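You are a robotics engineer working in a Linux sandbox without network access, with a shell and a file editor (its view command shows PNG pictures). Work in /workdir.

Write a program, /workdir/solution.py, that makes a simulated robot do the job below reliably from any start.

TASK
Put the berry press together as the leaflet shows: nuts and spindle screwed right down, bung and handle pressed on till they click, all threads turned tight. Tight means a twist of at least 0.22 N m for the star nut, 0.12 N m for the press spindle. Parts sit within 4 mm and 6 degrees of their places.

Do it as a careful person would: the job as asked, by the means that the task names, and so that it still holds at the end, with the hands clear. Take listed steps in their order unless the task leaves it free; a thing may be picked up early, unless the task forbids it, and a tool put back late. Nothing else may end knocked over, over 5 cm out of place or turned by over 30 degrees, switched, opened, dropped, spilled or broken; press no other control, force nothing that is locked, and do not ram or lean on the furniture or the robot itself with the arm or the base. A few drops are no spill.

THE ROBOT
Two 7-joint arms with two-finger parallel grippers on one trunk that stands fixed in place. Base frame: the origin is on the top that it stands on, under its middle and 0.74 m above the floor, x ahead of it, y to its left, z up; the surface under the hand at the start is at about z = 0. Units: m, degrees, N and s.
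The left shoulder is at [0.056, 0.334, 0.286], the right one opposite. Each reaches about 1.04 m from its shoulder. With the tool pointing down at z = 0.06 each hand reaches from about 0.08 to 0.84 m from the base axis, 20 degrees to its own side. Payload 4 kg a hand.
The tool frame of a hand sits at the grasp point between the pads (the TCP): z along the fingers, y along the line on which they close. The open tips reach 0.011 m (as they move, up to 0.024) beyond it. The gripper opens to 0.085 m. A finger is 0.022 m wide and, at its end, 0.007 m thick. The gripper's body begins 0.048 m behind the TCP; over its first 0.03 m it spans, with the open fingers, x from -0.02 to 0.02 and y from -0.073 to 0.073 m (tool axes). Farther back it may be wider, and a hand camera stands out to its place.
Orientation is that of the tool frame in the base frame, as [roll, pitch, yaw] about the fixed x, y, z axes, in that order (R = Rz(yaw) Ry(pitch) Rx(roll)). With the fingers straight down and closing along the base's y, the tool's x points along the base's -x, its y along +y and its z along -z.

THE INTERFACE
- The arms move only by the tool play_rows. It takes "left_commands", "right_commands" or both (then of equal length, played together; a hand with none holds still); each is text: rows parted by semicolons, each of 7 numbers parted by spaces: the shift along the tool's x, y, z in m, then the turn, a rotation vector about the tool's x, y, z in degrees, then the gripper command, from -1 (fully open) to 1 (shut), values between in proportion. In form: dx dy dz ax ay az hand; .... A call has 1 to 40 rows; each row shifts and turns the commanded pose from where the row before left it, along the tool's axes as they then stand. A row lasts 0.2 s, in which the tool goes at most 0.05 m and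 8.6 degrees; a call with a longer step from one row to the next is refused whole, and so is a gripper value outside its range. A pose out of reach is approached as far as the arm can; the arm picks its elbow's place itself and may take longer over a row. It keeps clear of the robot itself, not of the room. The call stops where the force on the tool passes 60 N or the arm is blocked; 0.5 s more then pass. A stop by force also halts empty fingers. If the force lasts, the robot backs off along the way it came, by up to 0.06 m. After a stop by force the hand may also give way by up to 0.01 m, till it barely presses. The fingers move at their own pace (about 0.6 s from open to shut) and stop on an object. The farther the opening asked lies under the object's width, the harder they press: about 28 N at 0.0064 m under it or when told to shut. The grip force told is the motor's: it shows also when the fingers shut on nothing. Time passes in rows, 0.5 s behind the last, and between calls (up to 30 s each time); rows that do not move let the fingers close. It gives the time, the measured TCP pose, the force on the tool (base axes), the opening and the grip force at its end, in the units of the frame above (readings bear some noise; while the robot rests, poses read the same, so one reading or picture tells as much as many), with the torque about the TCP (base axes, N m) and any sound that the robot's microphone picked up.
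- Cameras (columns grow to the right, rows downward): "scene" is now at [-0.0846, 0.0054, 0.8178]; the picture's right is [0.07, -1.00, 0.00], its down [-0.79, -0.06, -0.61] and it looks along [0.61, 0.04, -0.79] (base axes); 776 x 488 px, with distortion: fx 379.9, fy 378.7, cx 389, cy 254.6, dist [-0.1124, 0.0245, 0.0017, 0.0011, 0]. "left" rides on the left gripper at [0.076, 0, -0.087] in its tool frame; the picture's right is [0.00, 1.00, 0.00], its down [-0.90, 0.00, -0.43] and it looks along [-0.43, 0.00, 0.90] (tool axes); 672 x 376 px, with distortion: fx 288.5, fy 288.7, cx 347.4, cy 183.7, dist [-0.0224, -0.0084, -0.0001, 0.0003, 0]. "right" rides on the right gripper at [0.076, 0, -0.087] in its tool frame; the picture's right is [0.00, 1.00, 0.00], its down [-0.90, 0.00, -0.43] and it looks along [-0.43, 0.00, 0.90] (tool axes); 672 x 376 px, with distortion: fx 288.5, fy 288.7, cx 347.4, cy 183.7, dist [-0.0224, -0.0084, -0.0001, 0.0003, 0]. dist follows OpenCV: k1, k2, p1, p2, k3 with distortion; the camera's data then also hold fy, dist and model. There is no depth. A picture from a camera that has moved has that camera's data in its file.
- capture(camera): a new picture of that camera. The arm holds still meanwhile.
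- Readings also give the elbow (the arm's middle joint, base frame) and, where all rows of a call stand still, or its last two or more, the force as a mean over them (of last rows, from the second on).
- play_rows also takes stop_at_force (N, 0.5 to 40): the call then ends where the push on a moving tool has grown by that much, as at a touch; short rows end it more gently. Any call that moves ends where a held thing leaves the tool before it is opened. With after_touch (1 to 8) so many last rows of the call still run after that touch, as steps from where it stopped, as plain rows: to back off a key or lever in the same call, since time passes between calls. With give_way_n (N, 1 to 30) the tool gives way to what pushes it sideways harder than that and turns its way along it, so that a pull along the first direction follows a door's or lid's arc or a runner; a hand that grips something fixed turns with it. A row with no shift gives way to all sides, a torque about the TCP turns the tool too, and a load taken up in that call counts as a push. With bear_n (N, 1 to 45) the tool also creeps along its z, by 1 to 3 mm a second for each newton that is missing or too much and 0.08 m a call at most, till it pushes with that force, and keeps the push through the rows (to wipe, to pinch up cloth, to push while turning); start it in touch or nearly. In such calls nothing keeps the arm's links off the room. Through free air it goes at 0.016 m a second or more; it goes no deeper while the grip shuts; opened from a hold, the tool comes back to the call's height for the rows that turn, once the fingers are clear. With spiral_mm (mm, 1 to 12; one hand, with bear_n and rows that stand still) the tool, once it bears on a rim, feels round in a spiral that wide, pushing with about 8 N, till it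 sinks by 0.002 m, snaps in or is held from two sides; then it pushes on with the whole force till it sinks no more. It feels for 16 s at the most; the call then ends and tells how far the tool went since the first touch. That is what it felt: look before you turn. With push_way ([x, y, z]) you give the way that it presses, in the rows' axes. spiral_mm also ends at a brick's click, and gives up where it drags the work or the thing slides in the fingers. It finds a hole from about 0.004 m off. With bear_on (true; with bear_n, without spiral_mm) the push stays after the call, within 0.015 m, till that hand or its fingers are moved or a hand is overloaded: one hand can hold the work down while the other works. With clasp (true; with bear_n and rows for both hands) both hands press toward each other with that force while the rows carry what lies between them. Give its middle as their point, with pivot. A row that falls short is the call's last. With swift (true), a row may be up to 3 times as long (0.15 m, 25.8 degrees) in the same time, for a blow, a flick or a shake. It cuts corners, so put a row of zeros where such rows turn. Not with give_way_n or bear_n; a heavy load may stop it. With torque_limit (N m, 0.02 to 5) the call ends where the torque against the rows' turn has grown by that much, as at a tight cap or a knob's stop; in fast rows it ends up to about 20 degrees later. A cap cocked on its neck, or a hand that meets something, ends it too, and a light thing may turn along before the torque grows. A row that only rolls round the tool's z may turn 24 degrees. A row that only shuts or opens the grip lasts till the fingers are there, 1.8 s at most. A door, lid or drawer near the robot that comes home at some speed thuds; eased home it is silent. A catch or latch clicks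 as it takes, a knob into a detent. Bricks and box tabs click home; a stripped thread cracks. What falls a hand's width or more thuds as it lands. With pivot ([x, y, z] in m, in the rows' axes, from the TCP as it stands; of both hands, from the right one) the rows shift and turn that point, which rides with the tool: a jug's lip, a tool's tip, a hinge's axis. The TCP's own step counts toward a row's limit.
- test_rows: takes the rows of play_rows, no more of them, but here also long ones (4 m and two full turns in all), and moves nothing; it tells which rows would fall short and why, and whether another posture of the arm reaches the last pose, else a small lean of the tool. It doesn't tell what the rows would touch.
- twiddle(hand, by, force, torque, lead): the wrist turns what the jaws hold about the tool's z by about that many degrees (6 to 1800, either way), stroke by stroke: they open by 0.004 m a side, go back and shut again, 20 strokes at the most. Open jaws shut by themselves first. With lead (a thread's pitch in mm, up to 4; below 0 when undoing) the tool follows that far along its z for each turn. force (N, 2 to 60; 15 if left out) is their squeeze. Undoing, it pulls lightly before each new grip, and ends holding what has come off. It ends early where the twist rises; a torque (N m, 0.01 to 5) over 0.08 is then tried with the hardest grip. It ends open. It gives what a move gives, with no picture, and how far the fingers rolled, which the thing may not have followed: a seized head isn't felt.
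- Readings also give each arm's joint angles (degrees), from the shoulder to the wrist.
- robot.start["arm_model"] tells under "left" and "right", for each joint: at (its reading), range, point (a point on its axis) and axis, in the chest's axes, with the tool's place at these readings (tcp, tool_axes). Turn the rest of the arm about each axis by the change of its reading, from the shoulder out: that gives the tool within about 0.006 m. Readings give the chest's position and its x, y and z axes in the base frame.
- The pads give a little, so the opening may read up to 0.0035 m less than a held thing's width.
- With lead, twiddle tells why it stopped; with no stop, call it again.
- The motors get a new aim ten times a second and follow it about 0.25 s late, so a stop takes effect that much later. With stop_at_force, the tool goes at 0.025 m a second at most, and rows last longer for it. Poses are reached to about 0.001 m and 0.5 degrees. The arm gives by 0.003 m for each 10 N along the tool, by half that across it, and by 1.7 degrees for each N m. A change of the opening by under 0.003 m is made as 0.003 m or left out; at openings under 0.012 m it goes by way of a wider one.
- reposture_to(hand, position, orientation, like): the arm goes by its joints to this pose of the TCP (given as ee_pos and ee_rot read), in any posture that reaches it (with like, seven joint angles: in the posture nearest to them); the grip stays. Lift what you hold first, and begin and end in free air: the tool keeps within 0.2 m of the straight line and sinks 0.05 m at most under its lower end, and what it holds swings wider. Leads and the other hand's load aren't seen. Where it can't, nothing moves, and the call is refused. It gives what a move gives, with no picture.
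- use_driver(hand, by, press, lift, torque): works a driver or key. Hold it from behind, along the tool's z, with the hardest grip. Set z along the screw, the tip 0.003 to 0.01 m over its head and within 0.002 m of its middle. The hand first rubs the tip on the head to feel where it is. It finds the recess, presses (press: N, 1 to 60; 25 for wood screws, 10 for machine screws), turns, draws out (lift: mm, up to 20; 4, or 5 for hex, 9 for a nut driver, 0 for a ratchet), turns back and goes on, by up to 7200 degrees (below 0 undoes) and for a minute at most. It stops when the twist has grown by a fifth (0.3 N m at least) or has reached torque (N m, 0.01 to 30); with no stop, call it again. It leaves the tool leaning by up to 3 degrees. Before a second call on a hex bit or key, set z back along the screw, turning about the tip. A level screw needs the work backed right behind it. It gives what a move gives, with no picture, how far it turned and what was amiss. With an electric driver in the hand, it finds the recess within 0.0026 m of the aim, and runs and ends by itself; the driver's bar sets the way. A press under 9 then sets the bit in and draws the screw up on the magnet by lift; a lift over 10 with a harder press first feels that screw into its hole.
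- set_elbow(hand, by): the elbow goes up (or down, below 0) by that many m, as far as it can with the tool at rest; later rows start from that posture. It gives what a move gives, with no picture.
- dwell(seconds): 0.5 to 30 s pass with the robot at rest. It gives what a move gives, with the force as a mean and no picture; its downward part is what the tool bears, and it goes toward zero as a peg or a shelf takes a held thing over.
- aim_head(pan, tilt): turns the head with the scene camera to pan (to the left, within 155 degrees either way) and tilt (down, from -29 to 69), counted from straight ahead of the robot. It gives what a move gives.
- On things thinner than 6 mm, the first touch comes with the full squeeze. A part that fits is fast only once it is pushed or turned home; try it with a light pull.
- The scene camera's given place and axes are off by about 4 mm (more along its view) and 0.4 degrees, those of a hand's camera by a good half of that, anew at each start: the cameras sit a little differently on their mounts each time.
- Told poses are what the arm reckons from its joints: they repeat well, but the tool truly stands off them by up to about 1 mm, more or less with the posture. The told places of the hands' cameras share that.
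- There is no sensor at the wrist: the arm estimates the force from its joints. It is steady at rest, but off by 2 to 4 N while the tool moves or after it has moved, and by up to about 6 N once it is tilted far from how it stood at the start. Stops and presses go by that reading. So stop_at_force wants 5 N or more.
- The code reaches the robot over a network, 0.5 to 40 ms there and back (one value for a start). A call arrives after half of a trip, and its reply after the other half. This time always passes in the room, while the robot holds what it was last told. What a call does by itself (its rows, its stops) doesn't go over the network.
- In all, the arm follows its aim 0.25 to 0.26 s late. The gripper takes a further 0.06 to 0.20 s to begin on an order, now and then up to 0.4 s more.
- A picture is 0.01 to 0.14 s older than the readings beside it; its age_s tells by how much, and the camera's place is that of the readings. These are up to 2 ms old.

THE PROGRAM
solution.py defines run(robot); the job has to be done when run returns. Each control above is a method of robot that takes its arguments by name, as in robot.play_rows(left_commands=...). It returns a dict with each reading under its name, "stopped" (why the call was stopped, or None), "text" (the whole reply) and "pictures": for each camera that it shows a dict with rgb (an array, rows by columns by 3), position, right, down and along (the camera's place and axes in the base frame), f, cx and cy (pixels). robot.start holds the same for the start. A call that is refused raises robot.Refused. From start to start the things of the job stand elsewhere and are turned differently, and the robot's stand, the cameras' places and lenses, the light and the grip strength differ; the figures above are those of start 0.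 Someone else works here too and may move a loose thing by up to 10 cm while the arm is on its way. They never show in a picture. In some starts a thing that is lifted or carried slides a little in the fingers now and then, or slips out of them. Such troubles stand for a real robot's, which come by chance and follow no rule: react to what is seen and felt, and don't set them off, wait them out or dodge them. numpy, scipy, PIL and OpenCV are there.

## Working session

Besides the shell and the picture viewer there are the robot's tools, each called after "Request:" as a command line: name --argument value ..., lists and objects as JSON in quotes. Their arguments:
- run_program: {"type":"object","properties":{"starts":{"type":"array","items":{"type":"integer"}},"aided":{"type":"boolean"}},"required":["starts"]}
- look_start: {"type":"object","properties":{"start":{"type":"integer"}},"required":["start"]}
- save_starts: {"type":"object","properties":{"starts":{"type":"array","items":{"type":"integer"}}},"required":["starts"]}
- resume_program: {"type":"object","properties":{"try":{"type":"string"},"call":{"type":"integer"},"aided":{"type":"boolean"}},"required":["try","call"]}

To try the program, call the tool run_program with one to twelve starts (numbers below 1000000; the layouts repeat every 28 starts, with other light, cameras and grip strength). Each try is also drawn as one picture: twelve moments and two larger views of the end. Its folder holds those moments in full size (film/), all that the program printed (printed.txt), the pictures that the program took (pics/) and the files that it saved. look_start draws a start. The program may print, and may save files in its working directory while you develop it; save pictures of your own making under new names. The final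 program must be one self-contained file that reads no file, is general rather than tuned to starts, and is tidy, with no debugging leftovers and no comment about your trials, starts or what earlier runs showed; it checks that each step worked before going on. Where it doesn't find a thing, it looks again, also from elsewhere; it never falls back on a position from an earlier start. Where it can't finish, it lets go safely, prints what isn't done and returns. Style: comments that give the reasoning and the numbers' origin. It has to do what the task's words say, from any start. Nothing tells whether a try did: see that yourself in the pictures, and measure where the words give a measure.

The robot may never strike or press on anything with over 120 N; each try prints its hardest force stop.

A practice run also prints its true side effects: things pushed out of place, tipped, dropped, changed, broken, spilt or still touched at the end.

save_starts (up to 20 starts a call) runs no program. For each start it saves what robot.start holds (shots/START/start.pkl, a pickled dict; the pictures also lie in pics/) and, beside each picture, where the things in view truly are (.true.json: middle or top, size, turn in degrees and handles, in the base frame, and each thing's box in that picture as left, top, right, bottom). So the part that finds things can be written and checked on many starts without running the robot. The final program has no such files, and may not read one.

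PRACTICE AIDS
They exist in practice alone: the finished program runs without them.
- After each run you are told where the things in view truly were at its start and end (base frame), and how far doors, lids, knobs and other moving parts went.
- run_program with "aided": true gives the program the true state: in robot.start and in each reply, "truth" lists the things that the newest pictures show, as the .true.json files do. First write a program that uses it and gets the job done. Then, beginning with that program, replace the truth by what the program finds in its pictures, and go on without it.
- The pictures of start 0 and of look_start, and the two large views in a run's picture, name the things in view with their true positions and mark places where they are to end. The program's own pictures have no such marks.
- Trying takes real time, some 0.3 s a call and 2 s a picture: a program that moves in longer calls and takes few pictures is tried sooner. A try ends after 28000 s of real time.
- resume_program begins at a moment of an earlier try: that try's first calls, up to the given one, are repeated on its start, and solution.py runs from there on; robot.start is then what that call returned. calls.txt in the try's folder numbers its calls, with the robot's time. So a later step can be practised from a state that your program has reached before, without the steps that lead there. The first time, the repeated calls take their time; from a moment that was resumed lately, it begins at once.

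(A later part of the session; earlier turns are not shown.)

```bash
cd /workdir; cat src/s5_hand.py
```

```text
# ---------------------------------------------------------------------------------------------------
# The room as far as it is known, and a hand that moves in it.

class Trouble(Exception):
    """A step has failed, but may be tried again."""


class Slid(Trouble):
    """A part sits otherwise in the fingers than was planned for."""


class Missing(Exception):
    """There is no use in trying again."""


class Thing:
    def __init__(self, name, kind, T=None):
        self.name, self.kind, self.shape = name, kind, kind.shape
        self.T = T  # its pose while it is known to lie somewhere

    def distance(self, points, far):
        return self.shape.distance(apply(inverse(self.T), points), far)

    def middle(self):
        return apply(self.T, self.shape.middle)[0]


class Part(Thing):
    """A thing that is to be fitted to the press, over the point `place` (mm) of its base.

    The heights (mm) are those of its underside, found by touch: `seat` when it is home, `touch` where a light push
    takes it, `entry` where it would stand if it missed its hole or rod. `lean` is how far from upright the hand may
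    be. A screw has a `lead` (mm a turn) and is tightened to `twist` (N m); a push fit `snaps`.
    """

    def __init__(self, name, kind, press, place, seat, touch, entry, lean=30, lead=0, twist=0, snaps=False):
        super().__init__(name, kind)
        self.press, self.seat = press, pose(p=np.array([*place, seat]) * MM)
        self.touch, self.entry = (touch - seat) * MM, (entry - seat) * MM
        self.lean, self.lead, self.twist, self.snaps = lean, lead, twist, snaps
        self.last = None  # where it was last known to be
        self.clicked = False  # a push fit does so only once
        self.tried = []  # the hands and their orientations with which it has been grasped

    def home(self):
        """Where its middle is to be."""
        return apply(self.press.T @ self.seat, self.shape.middle)[0]

    def above(self):
        """How far over its seat it clears the whole press."""
        return self.press.shape.high[2] + 0.02 - self.seat[2, 3]

    def offset(self, T):
        """How far a pose is from the seat: sideways, upward, and in degrees of tilt."""
        poses = inverse(self.press.T @ self.seat) @ T @ self.kind.symmetries
        nearest = poses[poses[:, 2, 2].argmax()]
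        return norm(nearest[:2, 3]), nearest[2, 3], angle(nearest[:3, 2], Z)


class Room:
    """The known things. Off the work area other furniture may stand, so the arms stay high there."""

    FAR = 0.03  # clearances are not told apart beyond this
    HIGH = 0.52  # taller than kitchen utensils on a neighbouring table
    LEVEL = -0.001  # the table's height as the cameras see it

    def __init__(self):
        self.ground, self.things, self.hands = [Thing("table", TABLE, pose(p=Z * self.LEVEL))], [], []
        self.press = Thing("base", BASE)  # its shape grows as parts are fitted
        self.unknown = 0.27  # the height up to which things may stand that aren't found yet: the leaflet's at first
        self.top = self.area = Solid(-1e3, 1e3, outline=box(-300, 950, -680, 680))

    def placed(self, but=()):
        return [thing for thing in self.ground + self.things if thing.T is not None and thing not in but]

    def in_sight(self, *but):
        """What may hide a thing from a camera, as (shape, pose)."""
        return [(thing.shape, thing.T) for thing in self.placed([*but, *self.ground])]

    def gap(self, points, far, things):
        """Distance of points from the nearest of the things, up to `far`."""
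        result = np.full(points.shape[:-1], far)
        low, high = bounds(points) if points.size else (0, 0)
        for thing in things:
            if norm(thing.middle() - thing.middle().clip(low, high)) < thing.shape.size / 2 + far:
                result = np.minimum(result, thing.distance(points, far))
        return result

    def bears(self, thing, T):
        """Whether a thing could lie at T: on something, and not in anything."""
        points = apply(T, thing.shape.points)
        if thing.kind is BOARD:
            return all(other.distance(points, 0.01).min() > -0.006 for other in self.placed([thing, self.ground[0]])
                       if other.kind is BOARD)
        gaps = self.gap(points, 0.01, self.placed([thing]))
        return abs(gaps.min()) < 0.0045 and (gaps[points[:, 2] > points[:, 2].min() + 0.005] < 0.0005).mean() < 0.2

    def mark_area(self):
        """Between the things there surely is table. The work area takes in the shoulders too, and 0.17 m for a hand."""
        def hull(points):
            outline = cv2.convexHull(points[..., :2].reshape(-1, 2).astype(np.float32))
            return Solid(-1e3, 1e3, outline=cv2.approxPolyDP(outline, 0.005, True)[:, 0] / MM)

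        self.top = hull(np.concatenate([apply(thing.T, thing.shape.points) for thing in self.placed(self.ground[:1])]))
        points = [self.top.corners] + [hand.arm.shoulder + np.r_[0.18 * ring(8), [0.4 * X]] for hand in self.hands]
        self.area = hull(np.concatenate(points)[:, None] + 0.17 * ring(8))

    def risk(self, points):
        """How bad it is if a part slips out there: the higher, the farther it bounces, off the table or into the press."""
        height = points[..., 2].clip(0)
        edge = np.clip(1 + self.top.distance(points) / (0.05 + 0.5 * height), 0, 2.5) ** 2
        return 2 * height + edge + 0.6 * (norm((points - self.press.T[:3, 3])[..., :2]) < 0.11)

    def distance(self, points, far, but=()):
        outside = np.maximum(-self.area.distance(points), points[..., 2] - self.HIGH)
        return np.min([outside, points[..., 2] - self.unknown, self.gap(points, far, self.placed(but))], 0)


def rows_along(path):
    """The rows of shifts and turns that lead from each of the poses to the next."""
    steps = inverse(path[:-1]) @ path[1:]
    return np.c_[steps[:, :3, 3], Rotation.from_matrix(steps[:, :3, :3]).as_rotvec(degrees=True)]


class Hand:
    def __init__(self, robot, room, side):
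        self.robot, self.room, self.side, self.arm = robot, room, side, Arm(robot.start, side)
        self.mount = MOUNT  # refined in the survey
        self.load = self.grip = self.hold = None  # the part in the fingers, how it was taken, its pose in the tool frame
        self.other = None  # the other hand
        self.unsure = False  # whether a failure has cast doubt on the hold
        self.snapped = False  # whether a snap has been heard since this was last cleared
        self.opening = OPEN  # as commanded
        self.read(robot.start)
        self.aim = self.T  # the commanded pose, from which rows count
        room.hands.append(self)

    def read(self, reply):
        turned = Rotation.from_euler("xyz", reply[self.side + "_ee_rot"], degrees=True).as_matrix()
        self.T, self.q = pose(turned, reply[self.side + "_ee_pos"]), np.array(reply[self.side + "_joint angles"])
        self.gap, self.force = reply[self.side + "_finger_gap"], np.array(reply[self.side + "_force"])

    def call(self, control, **arguments):
        try:
            reply = getattr(self.robot, control)(**arguments)
        except self.robot.Refused as refusal:
            raise Trouble(f"the {self.side} arm refuses: {refusal}") from None
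        for hand in self.room.hands:
            hand.read(reply)
        self.snapped |= any(line.startswith("heard") and ("snap" in line or "click" in line)
                            for line in reply["text"].splitlines())
        return reply

    # Clearance

    def supposed(self, T, q, gap, other=None):
        """This hand as it would be, empty, at another pose and posture, and beside `other`."""
        hand = copy.copy(self)
        hand.T, hand.q, hand.gap, hand.load, hand.other = T, q, gap, None, other
        return hand

    def distance(self, points, far):
        """Distance of points from this hand, its arm and what it holds."""
        local = apply(inverse(self.T), points)
        found = [shape.distance(local, far) for shape in hand_at(self.gap)]
        if self.load:
            found.append(self.load.shape.distance(apply(inverse(self.hold), local), far))
        spine = self.arm.spine(self.q[None])[0]
        squares = (points ** 2).sum(-1)[..., None] - 2 * points @ spine.T + (spine ** 2).sum(1)
        return np.min(found + [np.sqrt(squares.min(-1).clip(0)) - Arm.RADIUS], 0)

    def clearance(self, T, q, gap, carried=None, but=(), alone=False):
        """The room left at tool poses T with postures q. `carried` are points held in the tool frame.

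        The gripper's body and the arm are known less well than the fingers and get 4 and 10 mm more.
        """
        fingers, body = hand_at(gap)
        near = fingers.points if carried is None else np.r_[fingers.points, carried]
        result = np.full(len(T), Room.FAR)
        for points, spare in ((apply(T, near), 0), (apply(T, body.points), 0.004),
                              (self.arm.spine(q), Arm.RADIUS + 0.01)):
            found = self.room.distance(points, Room.FAR + spare, but)
            if not alone:
                found = np.minimum(found, self.other.distance(points, Room.FAR + spare + 0.01) - 0.01)
            result = np.minimum(result, found.min(1) - spare)
        return result

    def carried(self):
        return apply(self.hold, self.load.shape.points) if self.load else None

    def along(self, q, T):
        """The postures at poses T, passed in turn from posture q; None if a joint runs out on the way."""
        postures = self.arm.follow(q, T)
        smooth = np.abs(np.diff(np.r_[q[None], postures], axis=0)).max() < 70
        return postures if smooth and np.isfinite(self.arm.strain(postures)).all() else None

    def ranked(self, T, extra):
        """Those of the poses that the arm can take, the easiest first: (cost with `extra`, index, posture)."""
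        if not len(T):
            return []
        q, cost = self.arm.postures(T)
        way = np.abs(q - self.q)
        cost = cost + 0.2 * way.max(-1) + 0.05 * way.sum(-1) + np.reshape(extra, (-1, 1))
        best = cost.argmin(1)
        cost = cost.min(1)
        return [(cost[i], i, q[i, best[i]]) for i in np.argsort(cost) if np.isfinite(cost[i])]

    # Moves

    def play(self, rows, **options):
        """Plays rows of shifts and turns with the present grip, and stops at the first call that is cut short."""
        grip = 1 - 2 * self.opening / OPEN
        for first in range(0, len(rows), 40):
            text = "; ".join(" ".join(f"{v:.5f}" for v in (*row, grip)) for row in rows[first:first + 40])
            reply = self.call("play_rows", **{self.side + "_commands": text}, **options)
            if reply["stopped"] or "bear_n" in options:
                self.aim = self.T
                break
        self.check_load()
        return reply

    def check_load(self):
        if self.load and self.gap < 0.002:  # the thinnest thing held, the plate's rim, is 6 mm
            self.load.last, self.load = (self.T @ self.hold)[:3, 3], None
            raise Trouble("it has left the fingers")

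    def glide(self, goal, step=0.03, **options):
        """Goes to a pose in a straight line."""
        change = inverse(self.aim) @ goal
        degrees = math.degrees(Rotation.from_matrix(change[:3, :3]).magnitude())
        count = max(1, math.ceil(norm(change[:3, 3]) / step), math.ceil(degrees / 6))
        path, self.aim = between(self.aim, goal, np.linspace(0, 1, count + 1)), goal
        return self.play(rows_along(path), **options)

    def push(self, force, shift=0 * Z, **options):
        """Bears straight down with that force, while the aim shifts sideways."""
        rows = np.outer((1, 0), [*shift @ self.T[:3, :3], 0, 0, 0])
        self.play(rows, bear_n=force, push_way=(-self.T[2, :3]).tolist(), **options)

    def press(self, most):
        """Pushes ever harder, up to `most`, until something snaps. Returns the tool's pose under that push.

        The arm gives askew, so a push brings a side load of nearly half its size, which would jam a push fit.
        That is taken off step by step: across the tool, arm and fingers give by about 0.7 mm a newton.
        """
        idle, aside = self.force, 0 * Z
        for force in range(12, most + 1, 4):
            if not self.snapped:
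                shift = 0.7 * MM * (self.force - idle) * (1, 1, 0)
                self.push(force, shift)
                aside = aside + shift
        T = self.T
        self.push(4, -aside)  # a tensed arm is far off the aim from which the next rows count
        return T

    def set_gap(self, gap):
        self.opening = min(gap, OPEN)
        self.play(np.zeros((1, 6)))

    def close_on(self, part, grip):
        """Shuts the fingers, and takes the part as held if they stop at its width; a nut's goes by 5 mm with its turn."""
        self.set_gap(0)
        if abs(self.gap - grip.width) > (0.006 if part.kind is NUT else 0.004):
            raise Trouble(f"the fingers have closed to {self.gap / MM:.0f} mm, not {grip.width / MM:.0f}")
        self.load, self.grip, self.hold, self.unsure, part.T = part, grip, inverse(grip.T), False, None

    def let_go(self, width):
        self.load = None
        self.set_gap(width + SPARE)

    def twiddle(self, degrees, twist, lead):
        reply = self.call("twiddle", hand=self.side, by=float(degrees), force=15, torque=twist, lead=lead)
        self.aim, self.opening = self.T, self.gap
        return reply

    def free(self, a, b):
        """Whether the joints' straight way between two postures is free: by 20 mm, or less near an end that has less."""
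        q = np.linspace(a, b, max(5, math.ceil(np.abs(b - a).max() / 4)))
        T = self.arm.forward(q)[1]
        p, room = T[:, :3, 3], self.clearance(T, q, self.gap, self.carried())
        wanted = np.minimum(room[0] + 0.1 * norm(p - p[0]), room[-1] + 0.1 * norm(p - p[-1])) - 0.003
        return (room > np.minimum(wanted, 0.02)).all()

    def stops(self, goal, q):
        """Postures in free air to go by: over and behind either end, at home, anywhere high up, and with a load
        also low beside the straight way."""
        found, wrist = [], (self.q[6] + q[6]) / 2
        for T, posture in (self.T, self.q), (goal, q):
            ways = np.array([Z, -T[:3, 2], unit((self.arm.shoulder - T[:3, 3]) * (1, 1, 0))])
            moves = np.array([(7, 0, 0), (17, 0, 0), (0, 8, 0), (10, 10, 0), (12, 0, 10), (25, 0, 15)]) / 100 @ ways
            found.append(self.arm.follow(posture, shifted(T, moves)))
        for posture in np.linspace(self.q, q, 5)[1:-1] if self.load else ():
            T = self.arm.forward(posture[None])[1][0]
            inward = (self.room.top.corners.mean(0) - T[:3, 3]) * (1, 1, 0)
            moves = [share * inward + (z - T[2, 3]) * Z for share in (0, 0.35, 0.7) for z in (0.1, 0.18, 0.28)]
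            found.append(self.arm.follow(posture, shifted(T, moves)))
        places = np.mgrid[0.3:0.71:0.2, -0.4:0.41:0.2, 0.25:0.46:0.2].reshape(3, -1).T
        high = np.r_[self.arm.postures(pose(DOWN, places))[0][:, 1], [self.home(wrist)[1]]]
        high[:, 6] = wrist
        found = np.concatenate(found + [high])
        found = found[np.isfinite(self.arm.strain(found))]
        return found[self.clearance(self.arm.forward(found)[1], found, self.gap, self.carried()) > 0.01]

    def route(self, goal, q):
        """The best chain of postures with free ways between them, from the present one to q; or None."""
        if not self.load and self.free(self.q, q):
            return np.array([self.q, q])
        nodes, checked = np.r_[[self.q], self.stops(goal, q), [q]], set()
        lengths = np.abs(nodes[:, None] - nodes).max(-1) + 15  # a stop takes as long as 15 degrees do
        if self.load:  # the time counts the more, the worse a slip would be
            ways = np.linspace(nodes[:, None], nodes[None], 11)[1::2]
            places = self.arm.forward(ways.reshape(-1, 7))[1][:, :3, 3].reshape(*ways.shape[:3], 3)
            lengths *= 0.3 + self.room.risk(places).mean(0)
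        while len(checked) < 300:  # only the legs of what would be the best chain are checked
            _, before = dijkstra(lengths, indices=0, return_predecessors=True)
            chain = [len(nodes) - 1]
            while chain[0] > 0:
                chain.insert(0, before[chain[0]])
            if chain[0] < 0:
                break
            leg = next((leg for leg in zip(chain, chain[1:]) if leg not in checked), None)
            if leg is None:
                return nodes[chain]
            checked.add(leg)
            if not self.free(*nodes[list(leg)]):
                lengths[leg] = np.inf
        return None

    def reposture(self, T, q, halvings=2):
        """One move by the joints. What the arm refuses as a whole, it takes in halves."""
        angles = Rotation.from_matrix(T[:3, :3]).as_euler("xyz", degrees=True)
        try:
            reply = self.call("reposture_to", hand=self.side, position=T[:3, 3].tolist(), orientation=angles.tolist(),
                              like=q.tolist())
        except Trouble:
            if not halvings:
                raise
            halfway = (self.q + q) / 2
            self.reposture(self.arm.forward(halfway[None])[1][0], halfway, halvings - 1)
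            return self.reposture(T, q, halvings - 1)
        self.aim = self.T if reply["stopped"] else T
        self.check_load()
        if reply["stopped"]:
            raise Trouble(f"the {self.side} arm was stopped: {reply['stopped']}")

    def travel(self, goal, q):
        """Goes to a pose round whatever is in the way, in pieces so short that the arm keeps to the checked path."""
        chain = self.route(goal, q)
        if chain is None:
            raise Trouble(f"the {self.side} arm finds no free way")
        postures = np.concatenate([np.linspace(a, b, math.ceil(np.abs(b - a)[:6].max() / 50 + 1e-6) + 1)[1:]
                                   for a, b in zip(chain, chain[1:])])
        for T, posture in zip([*self.arm.forward(postures)[1][:-1], goal], postures):
            self.reposture(T, posture)

    def home(self, wrist):
        """A high pose on the arm's own side, out of the other's way, with the last joint at `wrist`."""
        q = np.array([[-22, 8, 0, 50, 0, 97, wrist]])
        return self.arm.forward(q)[1][0], q[0]

    def park(self):
        T, q = self.home(np.clip(self.q[6], -100, 100))
        if norm(T[:3, 3] - self.T[:3, 3]) > 0.02:
            self.travel(T, q)

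    def get_room(self):
        """Has the other hand park; if this one is in its way, this one goes first."""
        try:
            self.other.park()
        except Trouble:
            self.park()
            self.other.park()

    def shapes(self):
        return [(shape, self.T) for shape in hand_at(self.gap)]

    # Pictures

    def picture(self):
        self.call("dwell", seconds=0.5)  # the arm still creeps for a moment after a move
        self.check_load()
        self.aim = self.T  # moves that count from the pose of the picture share its error, which so drops out
        return View(self.robot.capture(camera=self.side)["pictures"][self.side], self)

    def look(self, target, distance, earlier=(), axis=-Z):
        """A picture of a point from about that far, or None. It is taken from a side that the earlier pictures
        lack, and if possible 25 degrees off the direction `axis`."""
        heading, slant, scale = np.array(list(itertools.product(range(0, 360, 20), range(15, 91, 15), (1, 1.3, 1.7)))).T
        # The point is put 8 degrees over the picture's middle, clear of the fingers.
        sight = np.einsum("nij,j->ni", turn(Z, heading) @ turn(Y, -slant), -Z)
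        R, eyes = turn(Z, heading) @ turn(Y, 25.5 - 8 - slant) @ DOWN, target - sight * (distance * scale)[:, None]
        T = pose(R, eyes - R @ MOUNT[:3, 3])
        rays = np.linspace(target - sight * 0.05, eyes, 20, axis=1)
        hidden = np.minimum(self.room.gap(rays, 0.01, self.room.placed()), self.other.distance(rays, 0.01)).min(1) < 0.005
        cost = 150 * (scale - 1) + (angle(sight, axis) - 25) ** 2 / 15 + 100 * hidden
        cost += 2 * np.maximum(0, slant - 60)  # the table is a plainer background than the room
        for view in earlier:
            cost = cost + 4 * np.maximum(0, 40 - angle(sight, target - view.T[:3, 3]))
        roomy = (option for option in self.ranked(T, cost)
                 if self.clearance(T[option[1]][None], option[2][None], self.gap)[0] > 0.02)
        for _, i, q in itertools.islice(roomy, 4):
            with contextlib.suppress(Trouble):
                self.travel(T[i], q)
                return self.picture()
        return None
```

```bash
cd /workdir; cat src/s4_vision.py src/s6_find.py
```

```text
# ---------------------------------------------------------------------------------------------------
# Seeing.

# Paints as (ln R/G, ln B/G), which doesn't change with the brightness. Glare turns red into pink.
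PAINTS = {"green": [(0.0, -0.2)], "grey": [(0.11, -0.11)], "wood": [(0.24, -0.36), (0.38, -0.46), (0.5, -0.6)],
          "red": [(0.33, -0.1), (0.6, -0.13), (1.0, -0.2)], "yellow": [(0.33, -0.9), (0.37, -1.3)]}


def sample(image, uv):
    """The image's values at pixel places, interpolated; 0 outside."""
    places = uv.reshape(-1, 2).astype(np.float32)
    rows = np.resize(places, (len(places) // 1024 + 1, 1024, 2))  # remap takes no more than 32767 rows
    values = cv2.remap(image, rows, None, cv2.INTER_LINEAR)
    return values.reshape((-1,) + image.shape[2:])[:len(places)].reshape(uv.shape[:-1] + image.shape[2:])


class View:
    """One picture, freed of its lens distortion, and where it was taken."""

    def __init__(self, picture, hand=None):
        # cx and cy count from the first pixel's corner, OpenCV from its middle.
        self.K = np.array([[picture["f"], 0, picture["cx"] - 0.5], [0, picture["fy"], picture["cy"] - 0.5], [0, 0, 1]])
        size = picture["rgb"].shape[1::-1]
        maps = cv2.initUndistortRectifyMap(self.K, np.array(picture["dist"], float), None, self.K, size, cv2.CV_32FC1)
        self.rgb = cv2.remap(picture["rgb"], *maps, cv2.INTER_CUBIC, borderMode=cv2.BORDER_REPLICATE)
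        self.hand, self.own, self.cache = hand, [], {}
        self.free = np.zeros(size[::-1], np.uint8)  # the pixels that aren't taken up by the hand itself
        self.free[2:-2, 2:-2] = 1
        if hand is None:
            axes = Rotation.from_matrix(np.c_[picture["right"], picture["down"], picture["along"]])
            self.tool = pose(axes.as_matrix(), picture["position"])
            return
        self.tool = hand.T
        self.own = hand.shapes()
        for solid in (s for shape, _ in self.own for s in shape.solids):
            local = apply(inverse(hand.mount), solid.surface(0.02))
            if local[:, 2].min() > 0.01:
                cv2.fillConvexPoly(self.free, cv2.convexHull(self.pixels(local).astype(np.int32)), 0)
        self.free = cv2.erode(self.free, np.ones((5, 5), np.uint8))

    @property
    def T(self):
        return self.tool @ self.hand.mount if self.hand else self.tool

    def pixels(self, local):
        """Where points given in the camera's frame show."""
        return local[..., :2] / np.maximum(local[..., 2:], 1e-3) * self.K.diagonal()[:2] + self.K[:2, 2]

    def project(self, points):
        return self.pixels(apply(inverse(self.T), points))

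    def across(self, local, directions):
        """Unit vectors in the picture at right angles to edges given in the camera's frame."""
        return unit(self.pixels(local + 1e-4 * directions) - self.pixels(local))[..., ::-1] * (-1, 1)

    def cached(self, key, make):
        if key not in self.cache:
            self.cache[key] = make()
        return self.cache[key]

    @property
    def tone(self):
        """The picture with its shadows lifted a little, since the fingers and several parts are black."""
        return self.cached("tone", lambda: cv2.GaussianBlur(255 * (self.rgb / np.float32(255)) ** 0.7, (0, 0), 0.6))

    def grain(self, blur):
        """Per pixel (cos 2a, sin 2a, free) of the gradient's direction a, fading to 0 where there is no edge."""
        def make():
            dx, dy = (cv2.Sobel(self.tone, cv2.CV_32F, *order) / 8 for order in ((1, 0), (0, 1)))
            xx, yy, xy = (cv2.GaussianBlur((a * b).sum(2), (0, 0), blur) for a, b in ((dx, dx), (dy, dy), (dx, dy)))
            total = xx + yy + 25 / math.sqrt(blur)  # the picture's noise gives about a fifth of this
            return np.dstack([(xx - yy) / total, 2 * xy / total, np.ones_like(xx)]) * self.free[..., None]
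        return self.cached(("grain", blur), make)

    def paint(self, colour):
        """Per pixel, how likely it has that paint."""
        def make():
            logs = np.log(cv2.GaussianBlur(self.rgb.astype(np.float32), (0, 0), 0.8) + 2)
            u, v = logs[..., 0] - logs[..., 1], logs[..., 2] - logs[..., 1]
            odds = {name: sum(((u - a) ** 2 + (v - b) ** 2 + 0.004) ** -3 for a, b in shades)
                    for name, shades in PAINTS.items()}
            return odds[colour] / sum(odds.values()) * self.free
        return self.cached(colour, make)

    def nearest_edges(self, uv, across, reach):
        """For each place, how far along `across` the likeliest edge lies (px), and a weight for it."""
        offsets = np.arange(-2 * reach - 2, 2 * reach + 3) / 2
        along = across[:, ::-1] * (-1, 1)
        strips = (uv[:, None, None] + across[:, None, None] * offsets[:, None, None]
                  + along[:, None, None] * np.array([-1.5, -0.5, 0.5, 1.5])[:, None])
        profile = sample(self.tone, strips).mean(2)
        slope = norm(profile[:, 2:] - profile[:, :-2])
        before, here, after = slope[:, :-2], slope[:, 1:-1], slope[:, 2:]
        merit = (here >= before) * (here > after) * here / (here + 15) * np.exp(-0.5 * (offsets[2:-2] / (0.6 * reach)) ** 2)
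        best = np.arange(len(uv)), merit.argmax(1)
        before, here, after = before[best], here[best], after[best]
        vertex = np.clip(0.25 * (before - after) / np.minimum(before - 2 * here + after, -1e-6), -0.25, 0.25)
        return offsets[2:-2][best[1]] + vertex, (merit[best] > 0) * here ** 2 / (here ** 2 + 100)

    def edges(self, shape, T, others=()):
        """The edges of a shape at pose T that this picture shows, in the shape's frame."""
        points, directions = shape.edges(apply(inverse(T), self.T[:3, 3])[0])
        uv = self.project(apply(T, points))
        shown, own = ((uv > 6) & (uv < np.subtract(self.free.shape[::-1], 7))).all(1), self.own
        if norm(apply(T, shape.middle)[0] - self.tool[:3, 3]) > shape.size / 2 + 0.03:  # it lies beyond the fingers
            shown, own = shown & (sample(self.free, uv) > 0), []
        for other, at in [*own, *others]:
            local = inverse(at)
            shown[shown] = ~other.hides(apply(local @ T, points[shown]), apply(local, self.T[:3, 3])[0], 1.0 * MM)
        return points[shown], directions[shown]


def align(sights, spread, start=np.zeros(6), reaches=(6, 4, 3, 2, 2)):
    """The small shift and turn (see nudge) that lays model edges on those of the pictures.

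    A sight is (view, A, points, directions), where A takes the nudged points into the camera's frame.
    `spread` is the error expected beforehand in each of the six. Edges are sought ever closer (`reaches`, px).
    """
    v = np.array(start, float)
    for reach in reaches:
        rows, wanted, weights = [np.zeros((0, 6))], [[]], [[]]
        for view, A, points, directions in (s for s in sights if len(s[2])):
            moved = apply(nudge(v), points)
            local = apply(A, moved)
            uv, across = view.pixels(local), view.across(local, directions @ (A @ nudge(v))[:3, :3].T)
            offset, weight = view.nearest_edges(uv, across, reach)
            pull = across * view.K.diagonal()[:2] / local[:, 2:]
            pull = np.c_[pull, -(pull * local[:, :2]).sum(1) / local[:, 2]] @ A[:3, :3]
            rows.append(np.c_[pull, np.cross(moved - v[:3], pull)])
            wanted.append(offset)
            weights.append(weight / max(4, len(weight) / 40))  # the points of an edge share their errors
        J, wanted, weights = map(np.concatenate, (rows, wanted, weights))
        change = np.zeros(6)
        for scale in (1.0, 0.4, 0.3, 0.3):  # Cauchy weights leave out stray edges
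            w = weights / (1 + ((wanted - J @ change) / (scale * reach)) ** 2)
            change = np.linalg.solve(J.T * w @ J + np.diag(spread ** -2.0), J.T * w @ wanted - v / spread ** 2)
        v += change
    return v


def spread_of(shift_mm, turn_degrees):
    return np.r_[np.broadcast_to(shift_mm, 3) * MM, np.radians(np.broadcast_to(turn_degrees, 3))]


def refine(shape, T, views, spread, others=(), reaches=(6, 4, 3, 2, 2), frame=None):
    """The pose near T that fits the pictures best. `spread` counts in `frame`, else level about the shape's middle."""
    frame = pose(p=apply(T, shape.middle)[0]) if frame is None else frame
    inner, sights = inverse(frame) @ T, []
    for view in views:
        points, directions = view.edges(shape, T, others)
        sights.append((view, inverse(view.T) @ frame, apply(inner, points), directions @ inner[:3, :3].T))
    return frame @ nudge(align(sights, spread, reaches=reaches)) @ inner


def agreement(grain, across):
    """1 where the picture has an edge that runs as the model's does, 0 on plain or cluttered ground."""
    return grain[..., 0] * (across[..., 0] ** 2 - across[..., 1] ** 2) + grain[..., 1] * 2 * across.prod(-1)


def balance(offsets, across):
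    """Weights for edge points that favour rare directions, so that one long straight edge proves little."""
    outward = across * np.sign((offsets * across).sum(1))[:, None]
    crowd = np.exp(8 * (outward @ outward.T - 1)).sum(1) ** -0.7
    return crowd / crowd.mean()


def paint_factor(kind, T, views):
    """For poses T, 1 where most of the thing's body shows its paint, down to 0.2 where none does."""
    if not kind.colour:
        return np.ones(T.shape[:-2])
    places = [view.project(apply(T, kind.painted)) for view in views]
    painted = sum(sample(view.paint(kind.colour), uv).sum(-1) for view, uv in zip(views, places))
    seen = sum(sample(view.free, uv).sum(-1) for view, uv in zip(views, places))
    return np.minimum(1, 0.2 + 1.3 * (painted + 1) / (seen + 2))


def support(thing, T, views, others=()):
    """How well the pictures bear out a thing at pose T: about 1 where it is, and under 0.5 elsewhere."""
    total, counts = 0.0, []
    for view in views:
        points, directions = view.edges(thing.shape, T, others)
        counts.append(len(points))
        if len(points):
            A = inverse(view.T) @ T
            local = apply(A, points)
            uv, across = view.pixels(local), view.across(local, directions @ A[:3, :3].T)
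            offset, _ = view.nearest_edges(uv, across, 2)
            found = agreement(sample(view.grain(0.8), uv + across * offset[:, None]), across) / (1 + (offset / 1.2) ** 4)
            total += found @ balance(uv - uv.mean(0), across)
    count = max(sum(counts), 1.6 * max(counts) * (len(views) > 1)) + 20  # one picture out of several proves less
    return total / count * paint_factor(thing.kind, T, views) / thing.kind.clear


# Directions spread evenly over the sphere, about 13 degrees apart, for which outlines are kept.
_height = np.linspace(-0.996, 0.996, 240)
BEARINGS = np.einsum("nij,nj->ni", turn(Z, 137.508 * np.arange(240)), np.outer(np.sqrt(1 - _height ** 2), X) + np.outer(_height, Z))


@functools.lru_cache(None)
def outline(kind, bearing):
    """48 of the edge points that show from one of the BEARINGS, with their directions."""
    shape, way = kind.shape, BEARINGS[bearing]
    edges = np.stack(shape.edges(shape.middle + way * max(0.35, 2 * shape.size)))
    share = balance(edges[0] - shape.middle, unit(np.cross(edges[1], way))).cumsum()
    return edges[:, np.searchsorted(share, (np.arange(48) + 0.5) / 48 * share[-1])]


def candidates(kind, views, spots, attitudes, count):
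    """The poses, some mm or a turn apart, whose outline fits the pictures best with the thing on one of `spots`."""
    shape, found = kind.shape, []
    cells = np.floor(spots[:, :2] / max(0.06, 8 * kind.grain))
    for cell in np.unique(cells, axis=0):
        here = spots[(cells == cell).all(1)]
        total, seen = 0, 20.0 * len(views)  # so that what shows in few of the pictures counts for less
        for view in views:
            A = inverse(view.T) @ shifted(attitudes, here.mean(0))
            bearings = (inverse(A)[:, :3, 3] - shape.middle) @ BEARINGS.T
            points, directions = np.stack([outline(kind, b) for b in bearings.argmax(1)], 1)
            local = apply(A, points)
            across = view.across(local, directions @ np.swapaxes(A[:, :3, :3], 1, 2))
            moves = (here - here.mean(0)) @ view.T[:3, :3]
            blur = round(0.45 * kind.grain * view.K[0, 0] / norm(local.mean((0, 1))))
            grain = sample(view.grain(min(max(blur, 1), 5)), view.pixels(local + moves[:, None, None]))
            total, seen = total + agreement(grain, across).sum(-1), seen + grain[..., 2].sum(-1)
        scores = total / seen
        i, j = np.unravel_index(np.argsort(-scores, axis=None)[:300], scores.shape)
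        poses = shifted(attitudes[j], here[i])
        found += zip(scores[i, j] * paint_factor(kind, poses, views), poses)
    kept = []
    for score, T in sorted(found, key=lambda f: -f[0]):
        if len(kept) < count and all(apart(kind, T, other) > 3 * kind.grain for other in kept):
            kept.append(T)
    return kept


def apart(kind, A, B):
    """How far the thing's corners move between two poses, its symmetries aside."""
    corners = np.array(list(itertools.product(*zip(kind.shape.low, kind.shape.high))))
    return norm(apply(A @ kind.symmetries, corners) - apply(B, corners)).max(1).min()


def pad_edges():
    """The edges of the open pads that their own camera sees, in the tool frame (measured from its pictures)."""
    lines = [((8.9, 43.7, 12), (8.9, 48.7, 12)), ((7.2, 42.7, 12), (-6.8, 42.7, 12)),
             ((-10.6, 42.7, 2), (-10.6, 42.7, -21)), ((11, 44.7, -25.3), (11, 48.7, -25.3)),
             ((11, 49.7, 2), (11, 49.7, -23))]
    found = [Solid.line(*(np.array(ends) * (1, side, 1) * MM), 1.2 * MM) for ends in lines for side in (1, -1)]
    return [np.concatenate(part) for part in zip(*found)]


def fit_mount(views, things=()):
    """Where a hand's camera truly sits: by the open pads in its pictures, and by things whose places are known."""
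    mount, (points, directions) = views[0].hand.mount, pad_edges()
    A, start = inverse(MOUNT), np.zeros(6)
    if things:
        change = inverse(mount) @ MOUNT
        start = np.r_[change[:3, 3], Rotation.from_matrix(change[:3, :3]).as_rotvec()]
    points, directions = apply(A, points), directions @ A[:3, :3].T
    if not things:  # the camera may be some mm off, which is more than the edges lie apart
        shifts = np.mgrid[-5:5.1:0.5, -5:5.1:0.5, -4:4.1:2].reshape(3, -1).T * MM
        uv, across = views[0].pixels(points + shifts[:, None]), views[0].across(points, directions)
        slope = norm(sum(sample(view.tone, uv + across) - sample(view.tone, uv - across) for view in views)) / len(views)
        start[:3] = shifts[(slope / (slope + 20)).sum(1).argmax()]
    sights = [(view, np.eye(4), points, directions) for view in views]
    for view, thing in itertools.product(views, things):
        points, directions = view.edges(thing.shape, thing.T)
        B = A @ inverse(view.tool) @ thing.T
        sights.append((view, np.eye(4), apply(B, points), directions @ B[:3, :3].T))
    return MOUNT @ inverse(nudge(align(sights, spread_of(2, 0.25), start, (3, 2, 2))))


# ---------------------------------------------------------------------------------------------------
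# Finding things.

DOUBTFUL, FOUND, SURE = 0.4, 0.6, 0.8  # levels of support


def spots_for(room, thing, centre, radius, spacing=None):
    """Free places round a point where the thing could lie, at the height of what it would lie on."""
    spacing = spacing or thing.kind.grain
    offsets = np.mgrid[-radius:radius:spacing, -radius:radius:spacing, 0:1].reshape(3, -1).T
    spots = offsets[norm(offsets) < radius] + (centre[0], centre[1], Room.LEVEL)
    spots = spots[room.area.distance(spots) < 0]
    others = room.placed([thing])
    # A part may lie on a board, the base's plate or the tub's floor; the big things stand on the table.
    for height in (0.009, 0.017, 0.022) if thing.shape.size < 0.25 else ():
        probes = spots * (1, 1, 0) + Z * (Room.LEVEL + height - 0.002)
        spots[room.gap(probes, 0.001, others) < 0, 2] = Room.LEVEL + height
    for other in others:  # only a holder has room for a part in its bore
        spots = spots[other.distance(spots + Z * 0.003, 0.01) > (0.008 if other.kind.holds else 0)]
    return spots


def painted_spots(kind, views, spots):
    """Those of the spots near which some of the thing's paint shows in most of the pictures."""
    if not kind.colour:
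        return spots
    paint, seen = 0, 1e-3
    for view in views:
        width = int(0.6 * kind.shape.size * view.K[0, 0] / norm(view.T[:3, 3] - spots.mean(0))) | 1
        uv = view.project(spots + Z * min(kind.shape.high[2] / 2, 0.015))
        free = sample(view.free, uv)
        paint, seen = paint + (sample(cv2.blur(view.paint(kind.colour), (width, width)), uv) > 0.12) * free, seen + free
    return spots[paint / seen > 0.6]


def fit_lying(room, thing, T, views, tilt):
    """(support, pose) of a thing that lies near T, and within about `tilt` degrees of how it does there."""
    others, grain = room.in_sight(thing), thing.kind.grain
    reach = max(round(grain * view.K[0, 0] / norm(view.T[:3, 3] - T[:3, 3])) for view in views)
    spread = spread_of((2 * grain / MM, 2 * grain / MM, 0.4 + tilt / 2), (tilt, tilt, 15))
    T = refine(thing.shape, T, views, spread, others, (reach + 2, reach + 1, 3, 2))
    return support(thing, T, views, others) * room.bears(thing, T), T


def search(room, thing, views, centre, radius):
    """(support, pose) of the best place for a thing within `radius` of a point."""
    kind = thing.kind
    spots = painted_spots(kind, views, spots_for(room, thing, centre, radius))
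    rough = candidates(kind, views, spots, kind.attitudes, 6)
    fits = [(0.0, None)] + [fit_lying(room, thing, T, views, 0.1) for T in rough]
    for T in rough[:2] if kind.holds else []:
        # A part may lean. That has to fit clearly better to be believed, all the more if nothing is there to lean on.
        leans = np.concatenate([turn(axis, (0, 7, 14, 21)) for axis in ring(12)]) @ T[:3, :3]
        near = np.mgrid[-3:4, -3:4, 0:2].reshape(3, -1).T * (kind.grain, kind.grain, BOARD.shape.high[2])
        near += apply(T, kind.shape.middle)[0] * (1, 1, 0) + Room.LEVEL * Z
        for leaning in candidates(kind, views, near, kind.lying(leans), 2):
            score, leaning = fit_lying(room, thing, leaning, views, 5)
            props = sum(other.distance(apply(leaning, kind.shape.points), 0.01).min() < 0.004 for other in room.placed([thing]))
            fits.append((score - (0.12 if props > 1 else 0.3), leaning))
    return max(fits, key=lambda fit: fit[0])


def fit_seated(room, part, views):
    """(support, pose) of a part on its way into its seat, or home."""
    seat, others = part.press.T @ part.seat, room.in_sight(part)
    spots = seat[:3, 3] + np.outer(np.arange(0, part.entry + 0.004, 0.002), Z)
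    spins = pose(seat[:3, :3] @ (ROUND if len(part.kind.spins) < len(ROUND) else EYE[None]))
    fits = []
    for handicap, T in zip((0, 0.1, 0.1), candidates(part.kind, views, spots[:1], spins, 1) + candidates(part.kind, views, spots, spins, 2)):
        T = refine(part.shape, T, views, spread_of((0.7, 0.7, 1.5), (1, 1, 5)), others, (4, 3, 2, 2))
        fits.append((support(part, T, views, others) - handicap, T))
    return max(fits, key=lambda fit: fit[0])


def track_held(hand, view):
    """The held part's pose in the tool frame, refined by the hand's own picture; None if it seems to have slid.

    One picture tells little of the distance along its line of sight, so that is left as it is.
    """
    part, T, contact = hand.load, hand.T @ hand.hold, (hand.hold @ hand.grip.contact)[:3, 3]
    if part.kind is HANDLE:  # its round hub can roll between the pads, and only here does that show
        rolled = T @ hand.grip.contact @ pose(turn(X, range(-14, 15, 2))) @ inverse(hand.grip.contact)
        T = max(rolled, key=lambda T: support(part, T, [view]))
    frame = hand.T @ pose(swing(Z, (contact - MOUNT[:3, 3]) * (1, 0, 1)), contact)
    fitted = refine(part.shape, T, [view], spread_of((1.5, 0.4, 0.15), (0.7, 2, 0.7)), reaches=(7, 4, 3, 2), frame=frame)
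    moved = inverse(frame) @ fitted @ inverse(T) @ frame
    steady = support(part, fitted, [view]) > DOUBTFUL and norm(moved[:3, 3]) < 0.0015 and angle(moved[:3, 2], Z) < 4
    return inverse(hand.T) @ fitted if steady else None


def fit_held(hand, views, reach=14):
    """(support, pose in the tool frame) of a part that may have turned between the pads, and slid by `reach` mm.

    Small parts are easily mistaken for turned ones, so the farther a pose is from the known one, the better it has to fit.
    """
    part, T, fingers = hand.load, hand.T @ hand.hold, hand.shapes() + hand.other.shapes()
    frame = T @ hand.grip.contact
    slides = np.mgrid[-reach:reach + 1:2, 0:1, -reach:reach + 1:2].reshape(3, -1).T * MM @ frame[:3, :3].T
    turns = frame @ pose(turn(Y, range(-40, 41, 4))) @ inverse(frame) @ T
    fits = []
    for handicap, freedom, start in zip((0, 0.06, 0.15, 0.15, 0.15), (0.4, 3, 3, 3, 3),
                                        [T, T] + candidates(part.kind, views, slides, turns, 3)):
        # The pads fix the part along the line on which they close, and hold its axis in their plane.
        spread = spread_of((1.5, 0.4, 1.5), (0.7 * freedom, freedom, 0.3))
        fitted = refine(part.shape, start, views, spread, fingers, (7, 4, 3, 2), start @ hand.grip.contact)
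        fits.append((support(part, fitted, views, fingers) - handicap, inverse(hand.T) @ fitted))
    if reach < 40 and max(score for score, _ in fits) < FOUND:  # it may have slid by a pad's whole length
        score, hold = fit_held(hand, views, 40)
        fits.append((score - 0.1, hold))
    return max(fits, key=lambda fit: fit[0])
```

```bash
cd /workdir; cat tmp/c1.py; echo ------; cat tmp/c3.py; echo ------; cat tmp/n1.py; echo ------; cat src/s2_parts.py
```

```text
exec(open('tmp/st.py').read())
import os
def uvs(view,mask):
    l=np.log(cv2.GaussianBlur(view.rgb.astype(np.float32),(0,0),.8)+2)[mask]
    return np.r_[np.median(l[:,0]-l[:,1]),np.median(l[:,2]-l[:,1]),np.median(l[:,1])]
out={}
for d in sorted(glob.glob('runs/02[6-9]_start*')+glob.glob('runs/033*')):
    if not os.path.exists(d+'/rec.pkl'): continue
    R=Rec(d[5:]) if 0 else Rec.__new__(Rec); R.d=d; R.rec=pickle.load(open(d+'/rec.pkl','rb')); R.mount={'left':MOUNT,'right':MOUNT}
    rows=[]
    for i,(n,k,r) in enumerate(R.rec):
        if n!='capture' or k['camera']=='scene' or not r.get('truth'): continue
        v=R.view(i); own=cv2.erode(1-v.free,np.ones((15,15),np.uint8))>0; own[:8]=own[-8:]=0; own[:,:8]=own[:,-8:]=0
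        f=uvs(v,own); allm=uvs(v,v.free>0)
        for t in v.truth:
            if 'centre' not in t: continue
            c=np.array(t['centre']); dist=norm(c-v.T[:3,3])
            if dist>0.33 or dist<0.1: continue
            key={'star nut':'nut','press handle':'handle','outlet bung':'bung','press yoke':'yoke','wooden ram':'ram','press spindle':'spindle'}.get(t['name'])
            if not key: continue
            off={'nut':ring(12)*0.008+Z*0.004,'yoke':pose(turn(Z,t['yaw']))[:3,0]*np.array([[.03],[.05],[-.03],[-.05]])}.get(key,ring(6)*0.002)
            p=v.project(c+off).round().astype(int)
            if (p<8).any() or (p[:,0]>660).any() or (p[:,1]>366).any(): continue
            if not v.free[p[:,1],p[:,0]].all() and norm(c-v.tool[:3,3])>0.04: continue
            m=np.zeros(v.free.shape,bool); m[p[:,1],p[:,0]]=1
            rows.append((key,v.hand.side,i,*uvs(v,m),*f,*allm))
    out[d[5:]]=rows
pickle.dump(out,open('tmp/c1.pkl','wb'))
------
import pickle,numpy as np
np.set_printoptions(precision=3,suppress=True,linewidth=200)
out=pickle.load(open('tmp/c1.pkl','rb'))
for key in 'nut','handle','spindle','yoke','ram','bung':
    A=[];G=[]
    for run,rows in out.items():
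        for side in 'left','right':
            r=[x for x in rows if x[1]==side]; f=np.median([x[6:9] for x in r],0); f0=np.array(r[0][6:9])
            n=[(*x[3:9],*f,*f0) for x in r if x[0]==key]; A+=n
            if len(n)>2: G.append(np.median(n,0))
    for nm,M in (('pic',np.array(A)),('cam',np.array(G))):
        mad=lambda x:1.48*np.median(abs(x-np.median(x,0)),0)
        print(key,nm,len(M),'median',np.median(M[:,:3],0),'mad k=0',mad(M[:,:2]),*[f'| {t} k={k} {mad(M[:,:2]-k*M[:,j:j+2])}' for t,j,k in (('view',3,.6),('view',3,.9),('first',9,.6))])
print(np.median([x[6:9] for rows in out.values() for x in rows],0))
------
exec(open('tmp/st.py').read())
R=Rec('033_start46'); room=room_at(R,640); nut=Thing('nut',NUT); T=pose(turn(Z,-3),(0.448,0.063,0.017))
ims=[]
caps=[i for i in range(630,760) if R.rec[i][0]=='capture']
for i in caps:
    v=R.view(i); uv=v.project(apply(T,NUT.shape.middle))[0]
    if 0<uv[0]<672 and 0<uv[1]<376 and len(ims)<8:
        s=support(nut,T,[v],room.in_sight()); ims.append(crop(v,NUT.shape,T,f'{i} {s:.2f} paint {paint_factor(NUT,T,[v]):.2f}'))
for i,p in ((521,None),(587,None),(598,None),(609,None)):
    v=R.view(i); t=[t for t in v.truth if t['name']=='star nut']; t=min(t,key=lambda t:norm(np.array(t['centre'])-v.tool[:3,3]))
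    T2=pose(turn(Z,t['turn'] if 'turn' in t else 0),np.array(t['centre'])-Z*0.012); ims.append(crop(v,Shape([Solid(0,.1,.1)],1),T2,f'{i}') if 0 else crop(v,NUT.shape,T2,f'{i} {v.rgb.mean():.0f}'))
print(t); tile(ims)
------


# ---------------------------------------------------------------------------------------------------
# The things. Each is drawn as it sits in the finished press, with its origin in the middle of its
# underside. The sizes are measured from close pictures.

ACROSS = np.c_[Y, Z, X]  # axes of a solid that is drawn in the y-z plane and runs along x
ROUND = turn(Z, np.arange(0, 360, 10))
HALF_TURN = turn(Z, (0, 180))


class Kind:
    """What is known of a sort of thing beforehand.

    spins: the turns about its z that leave it unchanged; reversible: it may also be turned end over end.
    rests: the tilts about its x at which it can lie. grain: the spacing, in mm, of the places tried in a search.
    clear: the support (see there) that it gets in good pictures; mirroring and rounded edges lower it.
    holds: where it can be pinched (see Hold). feels: its solids as the fingers feel them, if unlike its looks.
    """

    def __init__(self, solids, spins=EYE[None], reversible=False, rests=(0,), grain=3, step=2, colour=None,
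                 clear=0.5, holds=(), feels=None, dark=False):
        self.shape, self.spins, self.rests, self.grain = Shape(solids, step, dark), spins, rests, grain * MM
        self.colour, self.clear, self.holds = colour, clear, holds
        if feels:
            self.shape.points = Shape(feels, step).points
        self.symmetries = pose(spins)
        if reversible:
            self.symmetries = np.r_[self.symmetries, self.symmetries @ pose(turn(X, 180), Z * self.shape.high[2])]
        painted = np.concatenate([s.surface(self.shape.size / 25) for s in solids if s.colour == colour])
        self.painted = painted[np.linspace(0, len(painted) - 1, 41).astype(int)].clip(min=(-1, -1, 0))

    def lying(self, R):
        """The poses with rotations R that have the middle over the origin and the lowest point at z = 0."""
        shift = -(R @ self.shape.middle)
        shift[..., 2] = -(R[..., 2, :] @ self.shape.points.clip(min=(-1, -1, 0)).T).min(-1)
        return pose(R, shift)

    def attitudes(self):
        """Every rest at every heading, so close that the ends move by two grains; those that look alike once."""
        headings = turn(Z, np.linspace(0, 360, 4 * math.ceil(np.pi * self.shape.size / self.grain / 8), endpoint=False))
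        kept = np.zeros((0, 3, 3))
        for R in (headings @ turn(X, self.rests)[:, None]).reshape(-1, 3, 3):
            if len(self.spins) == len(ROUND):
                alike = angle((R @ self.symmetries[:, :3, 2:3])[:, None, :, 0], kept[:, :, 2]) < 1
            else:
                alike = np.einsum("sij,kij->sk", R @ self.symmetries[:, :3, :3], kept) > 2.9997
            if not alike.any():
                kept = np.r_[kept, R[None]]
        return self.lying(kept)


# A line from a to b (mm) that the pads can pinch, the way they close, the width there, and a cost if it is shaky.
Hold = collections.namedtuple("Hold", "a b way width cost", defaults=[0])


def upright(z0, z1, width, y=0, cost=0):
    """A hold along the z axis, or beside it."""
    return Hold((0, y, z0), (0, y, z1), Y, width, cost)


ROD = 0.085  # the rods stand this far to either side of the tub's middle
OUTLET = np.array([0, -0.077, 0])
TABLE = Kind([Solid(-500, 0, outline=box(-2000, 2000, -2000, 2000))], step=500)
# A board is drawn on into the table, so that a thing sunk in it is plainly inside.
BOARD = Kind([Solid(-20, 9, outline=box(-150, 150, -145, 145), rims=(1,), sides=False, colour="green")], HALF_TURN,
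             grain=12, step=10, colour="green")
BASE = Kind([Solid(0, 17, outline=[(107, 71), (-107, 71), (-107, -50), (-30, -94), (30, -94), (107, -50)], colour="red"),
             Solid(18, 42, 65.2, bore=61.4), Solid(18, 22, 62, rims=(), sides=False),
             Solid(18, 41.6, 13, bore=5.9, at=OUTLET / MM),
             Solid(88, 110, 5, at=(0, 0, 26), axes=turn(X, 90), rims=(1,)),  # the spout
             *(Solid(18, 177, 4.8, at=(side * ROD / MM, 0, 0)) for side in (1, -1))], grain=8, step=4, colour="red")
LEAFLET = Kind([Solid(-210, 210, outline=[(-93, 5), (-89, 3), (61, 263), (57, 265)], axes=ACROSS, colour="grey"),
                Solid(0, 4, outline=box(-210, 210, -96, 96), rims=(1,), colour="grey"),
                Solid(-130, 130, outline=[(-85, 5), (60, 5), (46, 225), (44, 225)], axes=ACROSS, rims=(), sides=False)],
               grain=14, step=12, colour="grey")
TALL_HOLDER = Kind([Solid(0, 30, 15, bore=6.5, colour="wood")], ROUND, colour="wood", clear=0.6)
LOW_HOLDER = Kind([Solid(0, 13, 13, bore=6.5, colour="wood")], ROUND, colour="wood", clear=0.6)
PEG = Kind([Solid(0, 32, 5)], ROUND)  # a sleeve stands on one

BUNG = Kind([Solid(0, 14, 5.2, 6, colour="yellow"), Solid(14, 17, 9.2, colour="yellow"), Solid(17, 36, 7.9, colour="yellow")],
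            ROUND, rests=(94, 0, 180), grain=2.5, step=1.5, colour="yellow", clear=0.32,
            holds=[upright(18, 36, 16), upright(0, 13, 12, cost=20), Hold((-5, 0, 18), (5, 0, 18), Z, 36)])
PLATE = Kind([Solid(0, 6, 58.3, colour="grey"), Solid(6, 10, 42, 39.6, colour="grey"), Solid(10, 30, 11, colour="grey")],
             ROUND, rests=(0, 153), grain=5, step=3, colour="grey", clear=0.7,
             holds=[upright(11, 30, 22), Hold((44, 0, 3), (58, 0, 3), Z, 6)])
BASKET = Kind([Solid(0, 85, 50.8, bore=43.2, colour="wood"), Solid(10, 22, 52, bore=50), Solid(63, 75, 52, bore=50)],
              ROUND, reversible=True, rests=(0, 90), grain=4, step=3, colour="wood", clear=0.43,
              holds=[upright(56, 85, 10.4, y=47)])
RAM = Kind([Solid(0, 10, 41.5, colour="wood"), Solid(10, 91, 12, colour="wood")], ROUND, rests=(0, 110), grain=4, step=3,
           colour="wood", clear=0.65, holds=[upright(30, 91, 24)])
SLEEVE = Kind([Solid(0, 132, 9.5, bore=5.4)], ROUND, reversible=True, rests=(90, 0), clear=0.55, holds=[upright(50, 132, 19)])
YOKE = Kind([Solid(0, 15.5, outline=box(-102, 102, -15, 15), colour="red"), Solid(16, 22, 13, bore=6.1),
             *(Solid(0, 15.6, 5.5, at=(side * ROD / MM, 0, 0), sides=False) for side in (1, -1))],  # the holes' rims
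            HALF_TURN, rests=(0, 90, 180), grain=5, step=3, colour="red", clear=0.68,
            holds=[Hold((-45, 0, 8), (45, 0, 8), Y, 30), Hold((20, 0, 8), (60, 0, 8), Z, 16)])
# The jaws stop at 32 mm on a nut's six lobes and at 37 mm between them, as they would on a plain hexagon.
STAR = ring(36)[:, :2] * (17.25 - 1.25 * np.cos(np.radians(60 * np.arange(36))))[:, None]
NUT = Kind([Solid(0, 8, 10, bore=4.3, colour="grey"), Solid(8, 22, outline=STAR, bore=4.1, colour="grey")],
           turn(Z, np.arange(0, 360, 60)), rests=(0, 52, 90, 180), step=1.5, colour="grey", clear=0.47, dark=True,
           feels=[Solid(0, 8, 10), Solid(8, 22, outline=18.4 * ring(6)[:, :2])],
           holds=[upright(8, 22, 32), Hold((-8, 0, 11), (8, 0, 11), Z, 22), Hold((0, 0, 8), (0, 0, 22), X, 37, 25)])
SPINDLE = Kind([Solid(0, 60, 5.5, colour="grey"), Solid(60, 76, 14.4, colour="grey"), Solid(76, 92, 4.6, colour="grey")],
               ROUND, rests=(82, 0), step=1.5, colour="grey", clear=0.32, holds=[upright(60, 76, 29), upright(8, 58, 12)])
HANDLE = Kind([Solid(0, 14, 11.7, bore=5.2, rims=(0,), colour="grey"), Solid(14, 24, 11.7, rims=(1,), colour="grey"),
               *(Solid(a, b, r, at=(0, 0, 14), axes=ACROSS, rims=rims, colour="grey")
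                 for a, b, r, rims in ((-38, 38, 4.8, ()), (-52, -38, 7.7, (0, 1)), (38, 52, 7.7, (0, 1))))],
              HALF_TURN, rests=(0, 180, 90, 45, 135), grain=4, step=1.5, colour="grey", clear=0.43, dark=True,
              holds=[*(Hold((0, 0, 8), (0, 0, 24), way, 24) for way in turn(Z, (0, -25, 25)) @ Y),
                     Hold((0, 0, 0), (0, 0, 8), X, 24),
                     *(Hold((38, 0, 14), (52, 0, 14), way, 16) for way in turn(X, range(0, 180, 10)) @ Y)])
```

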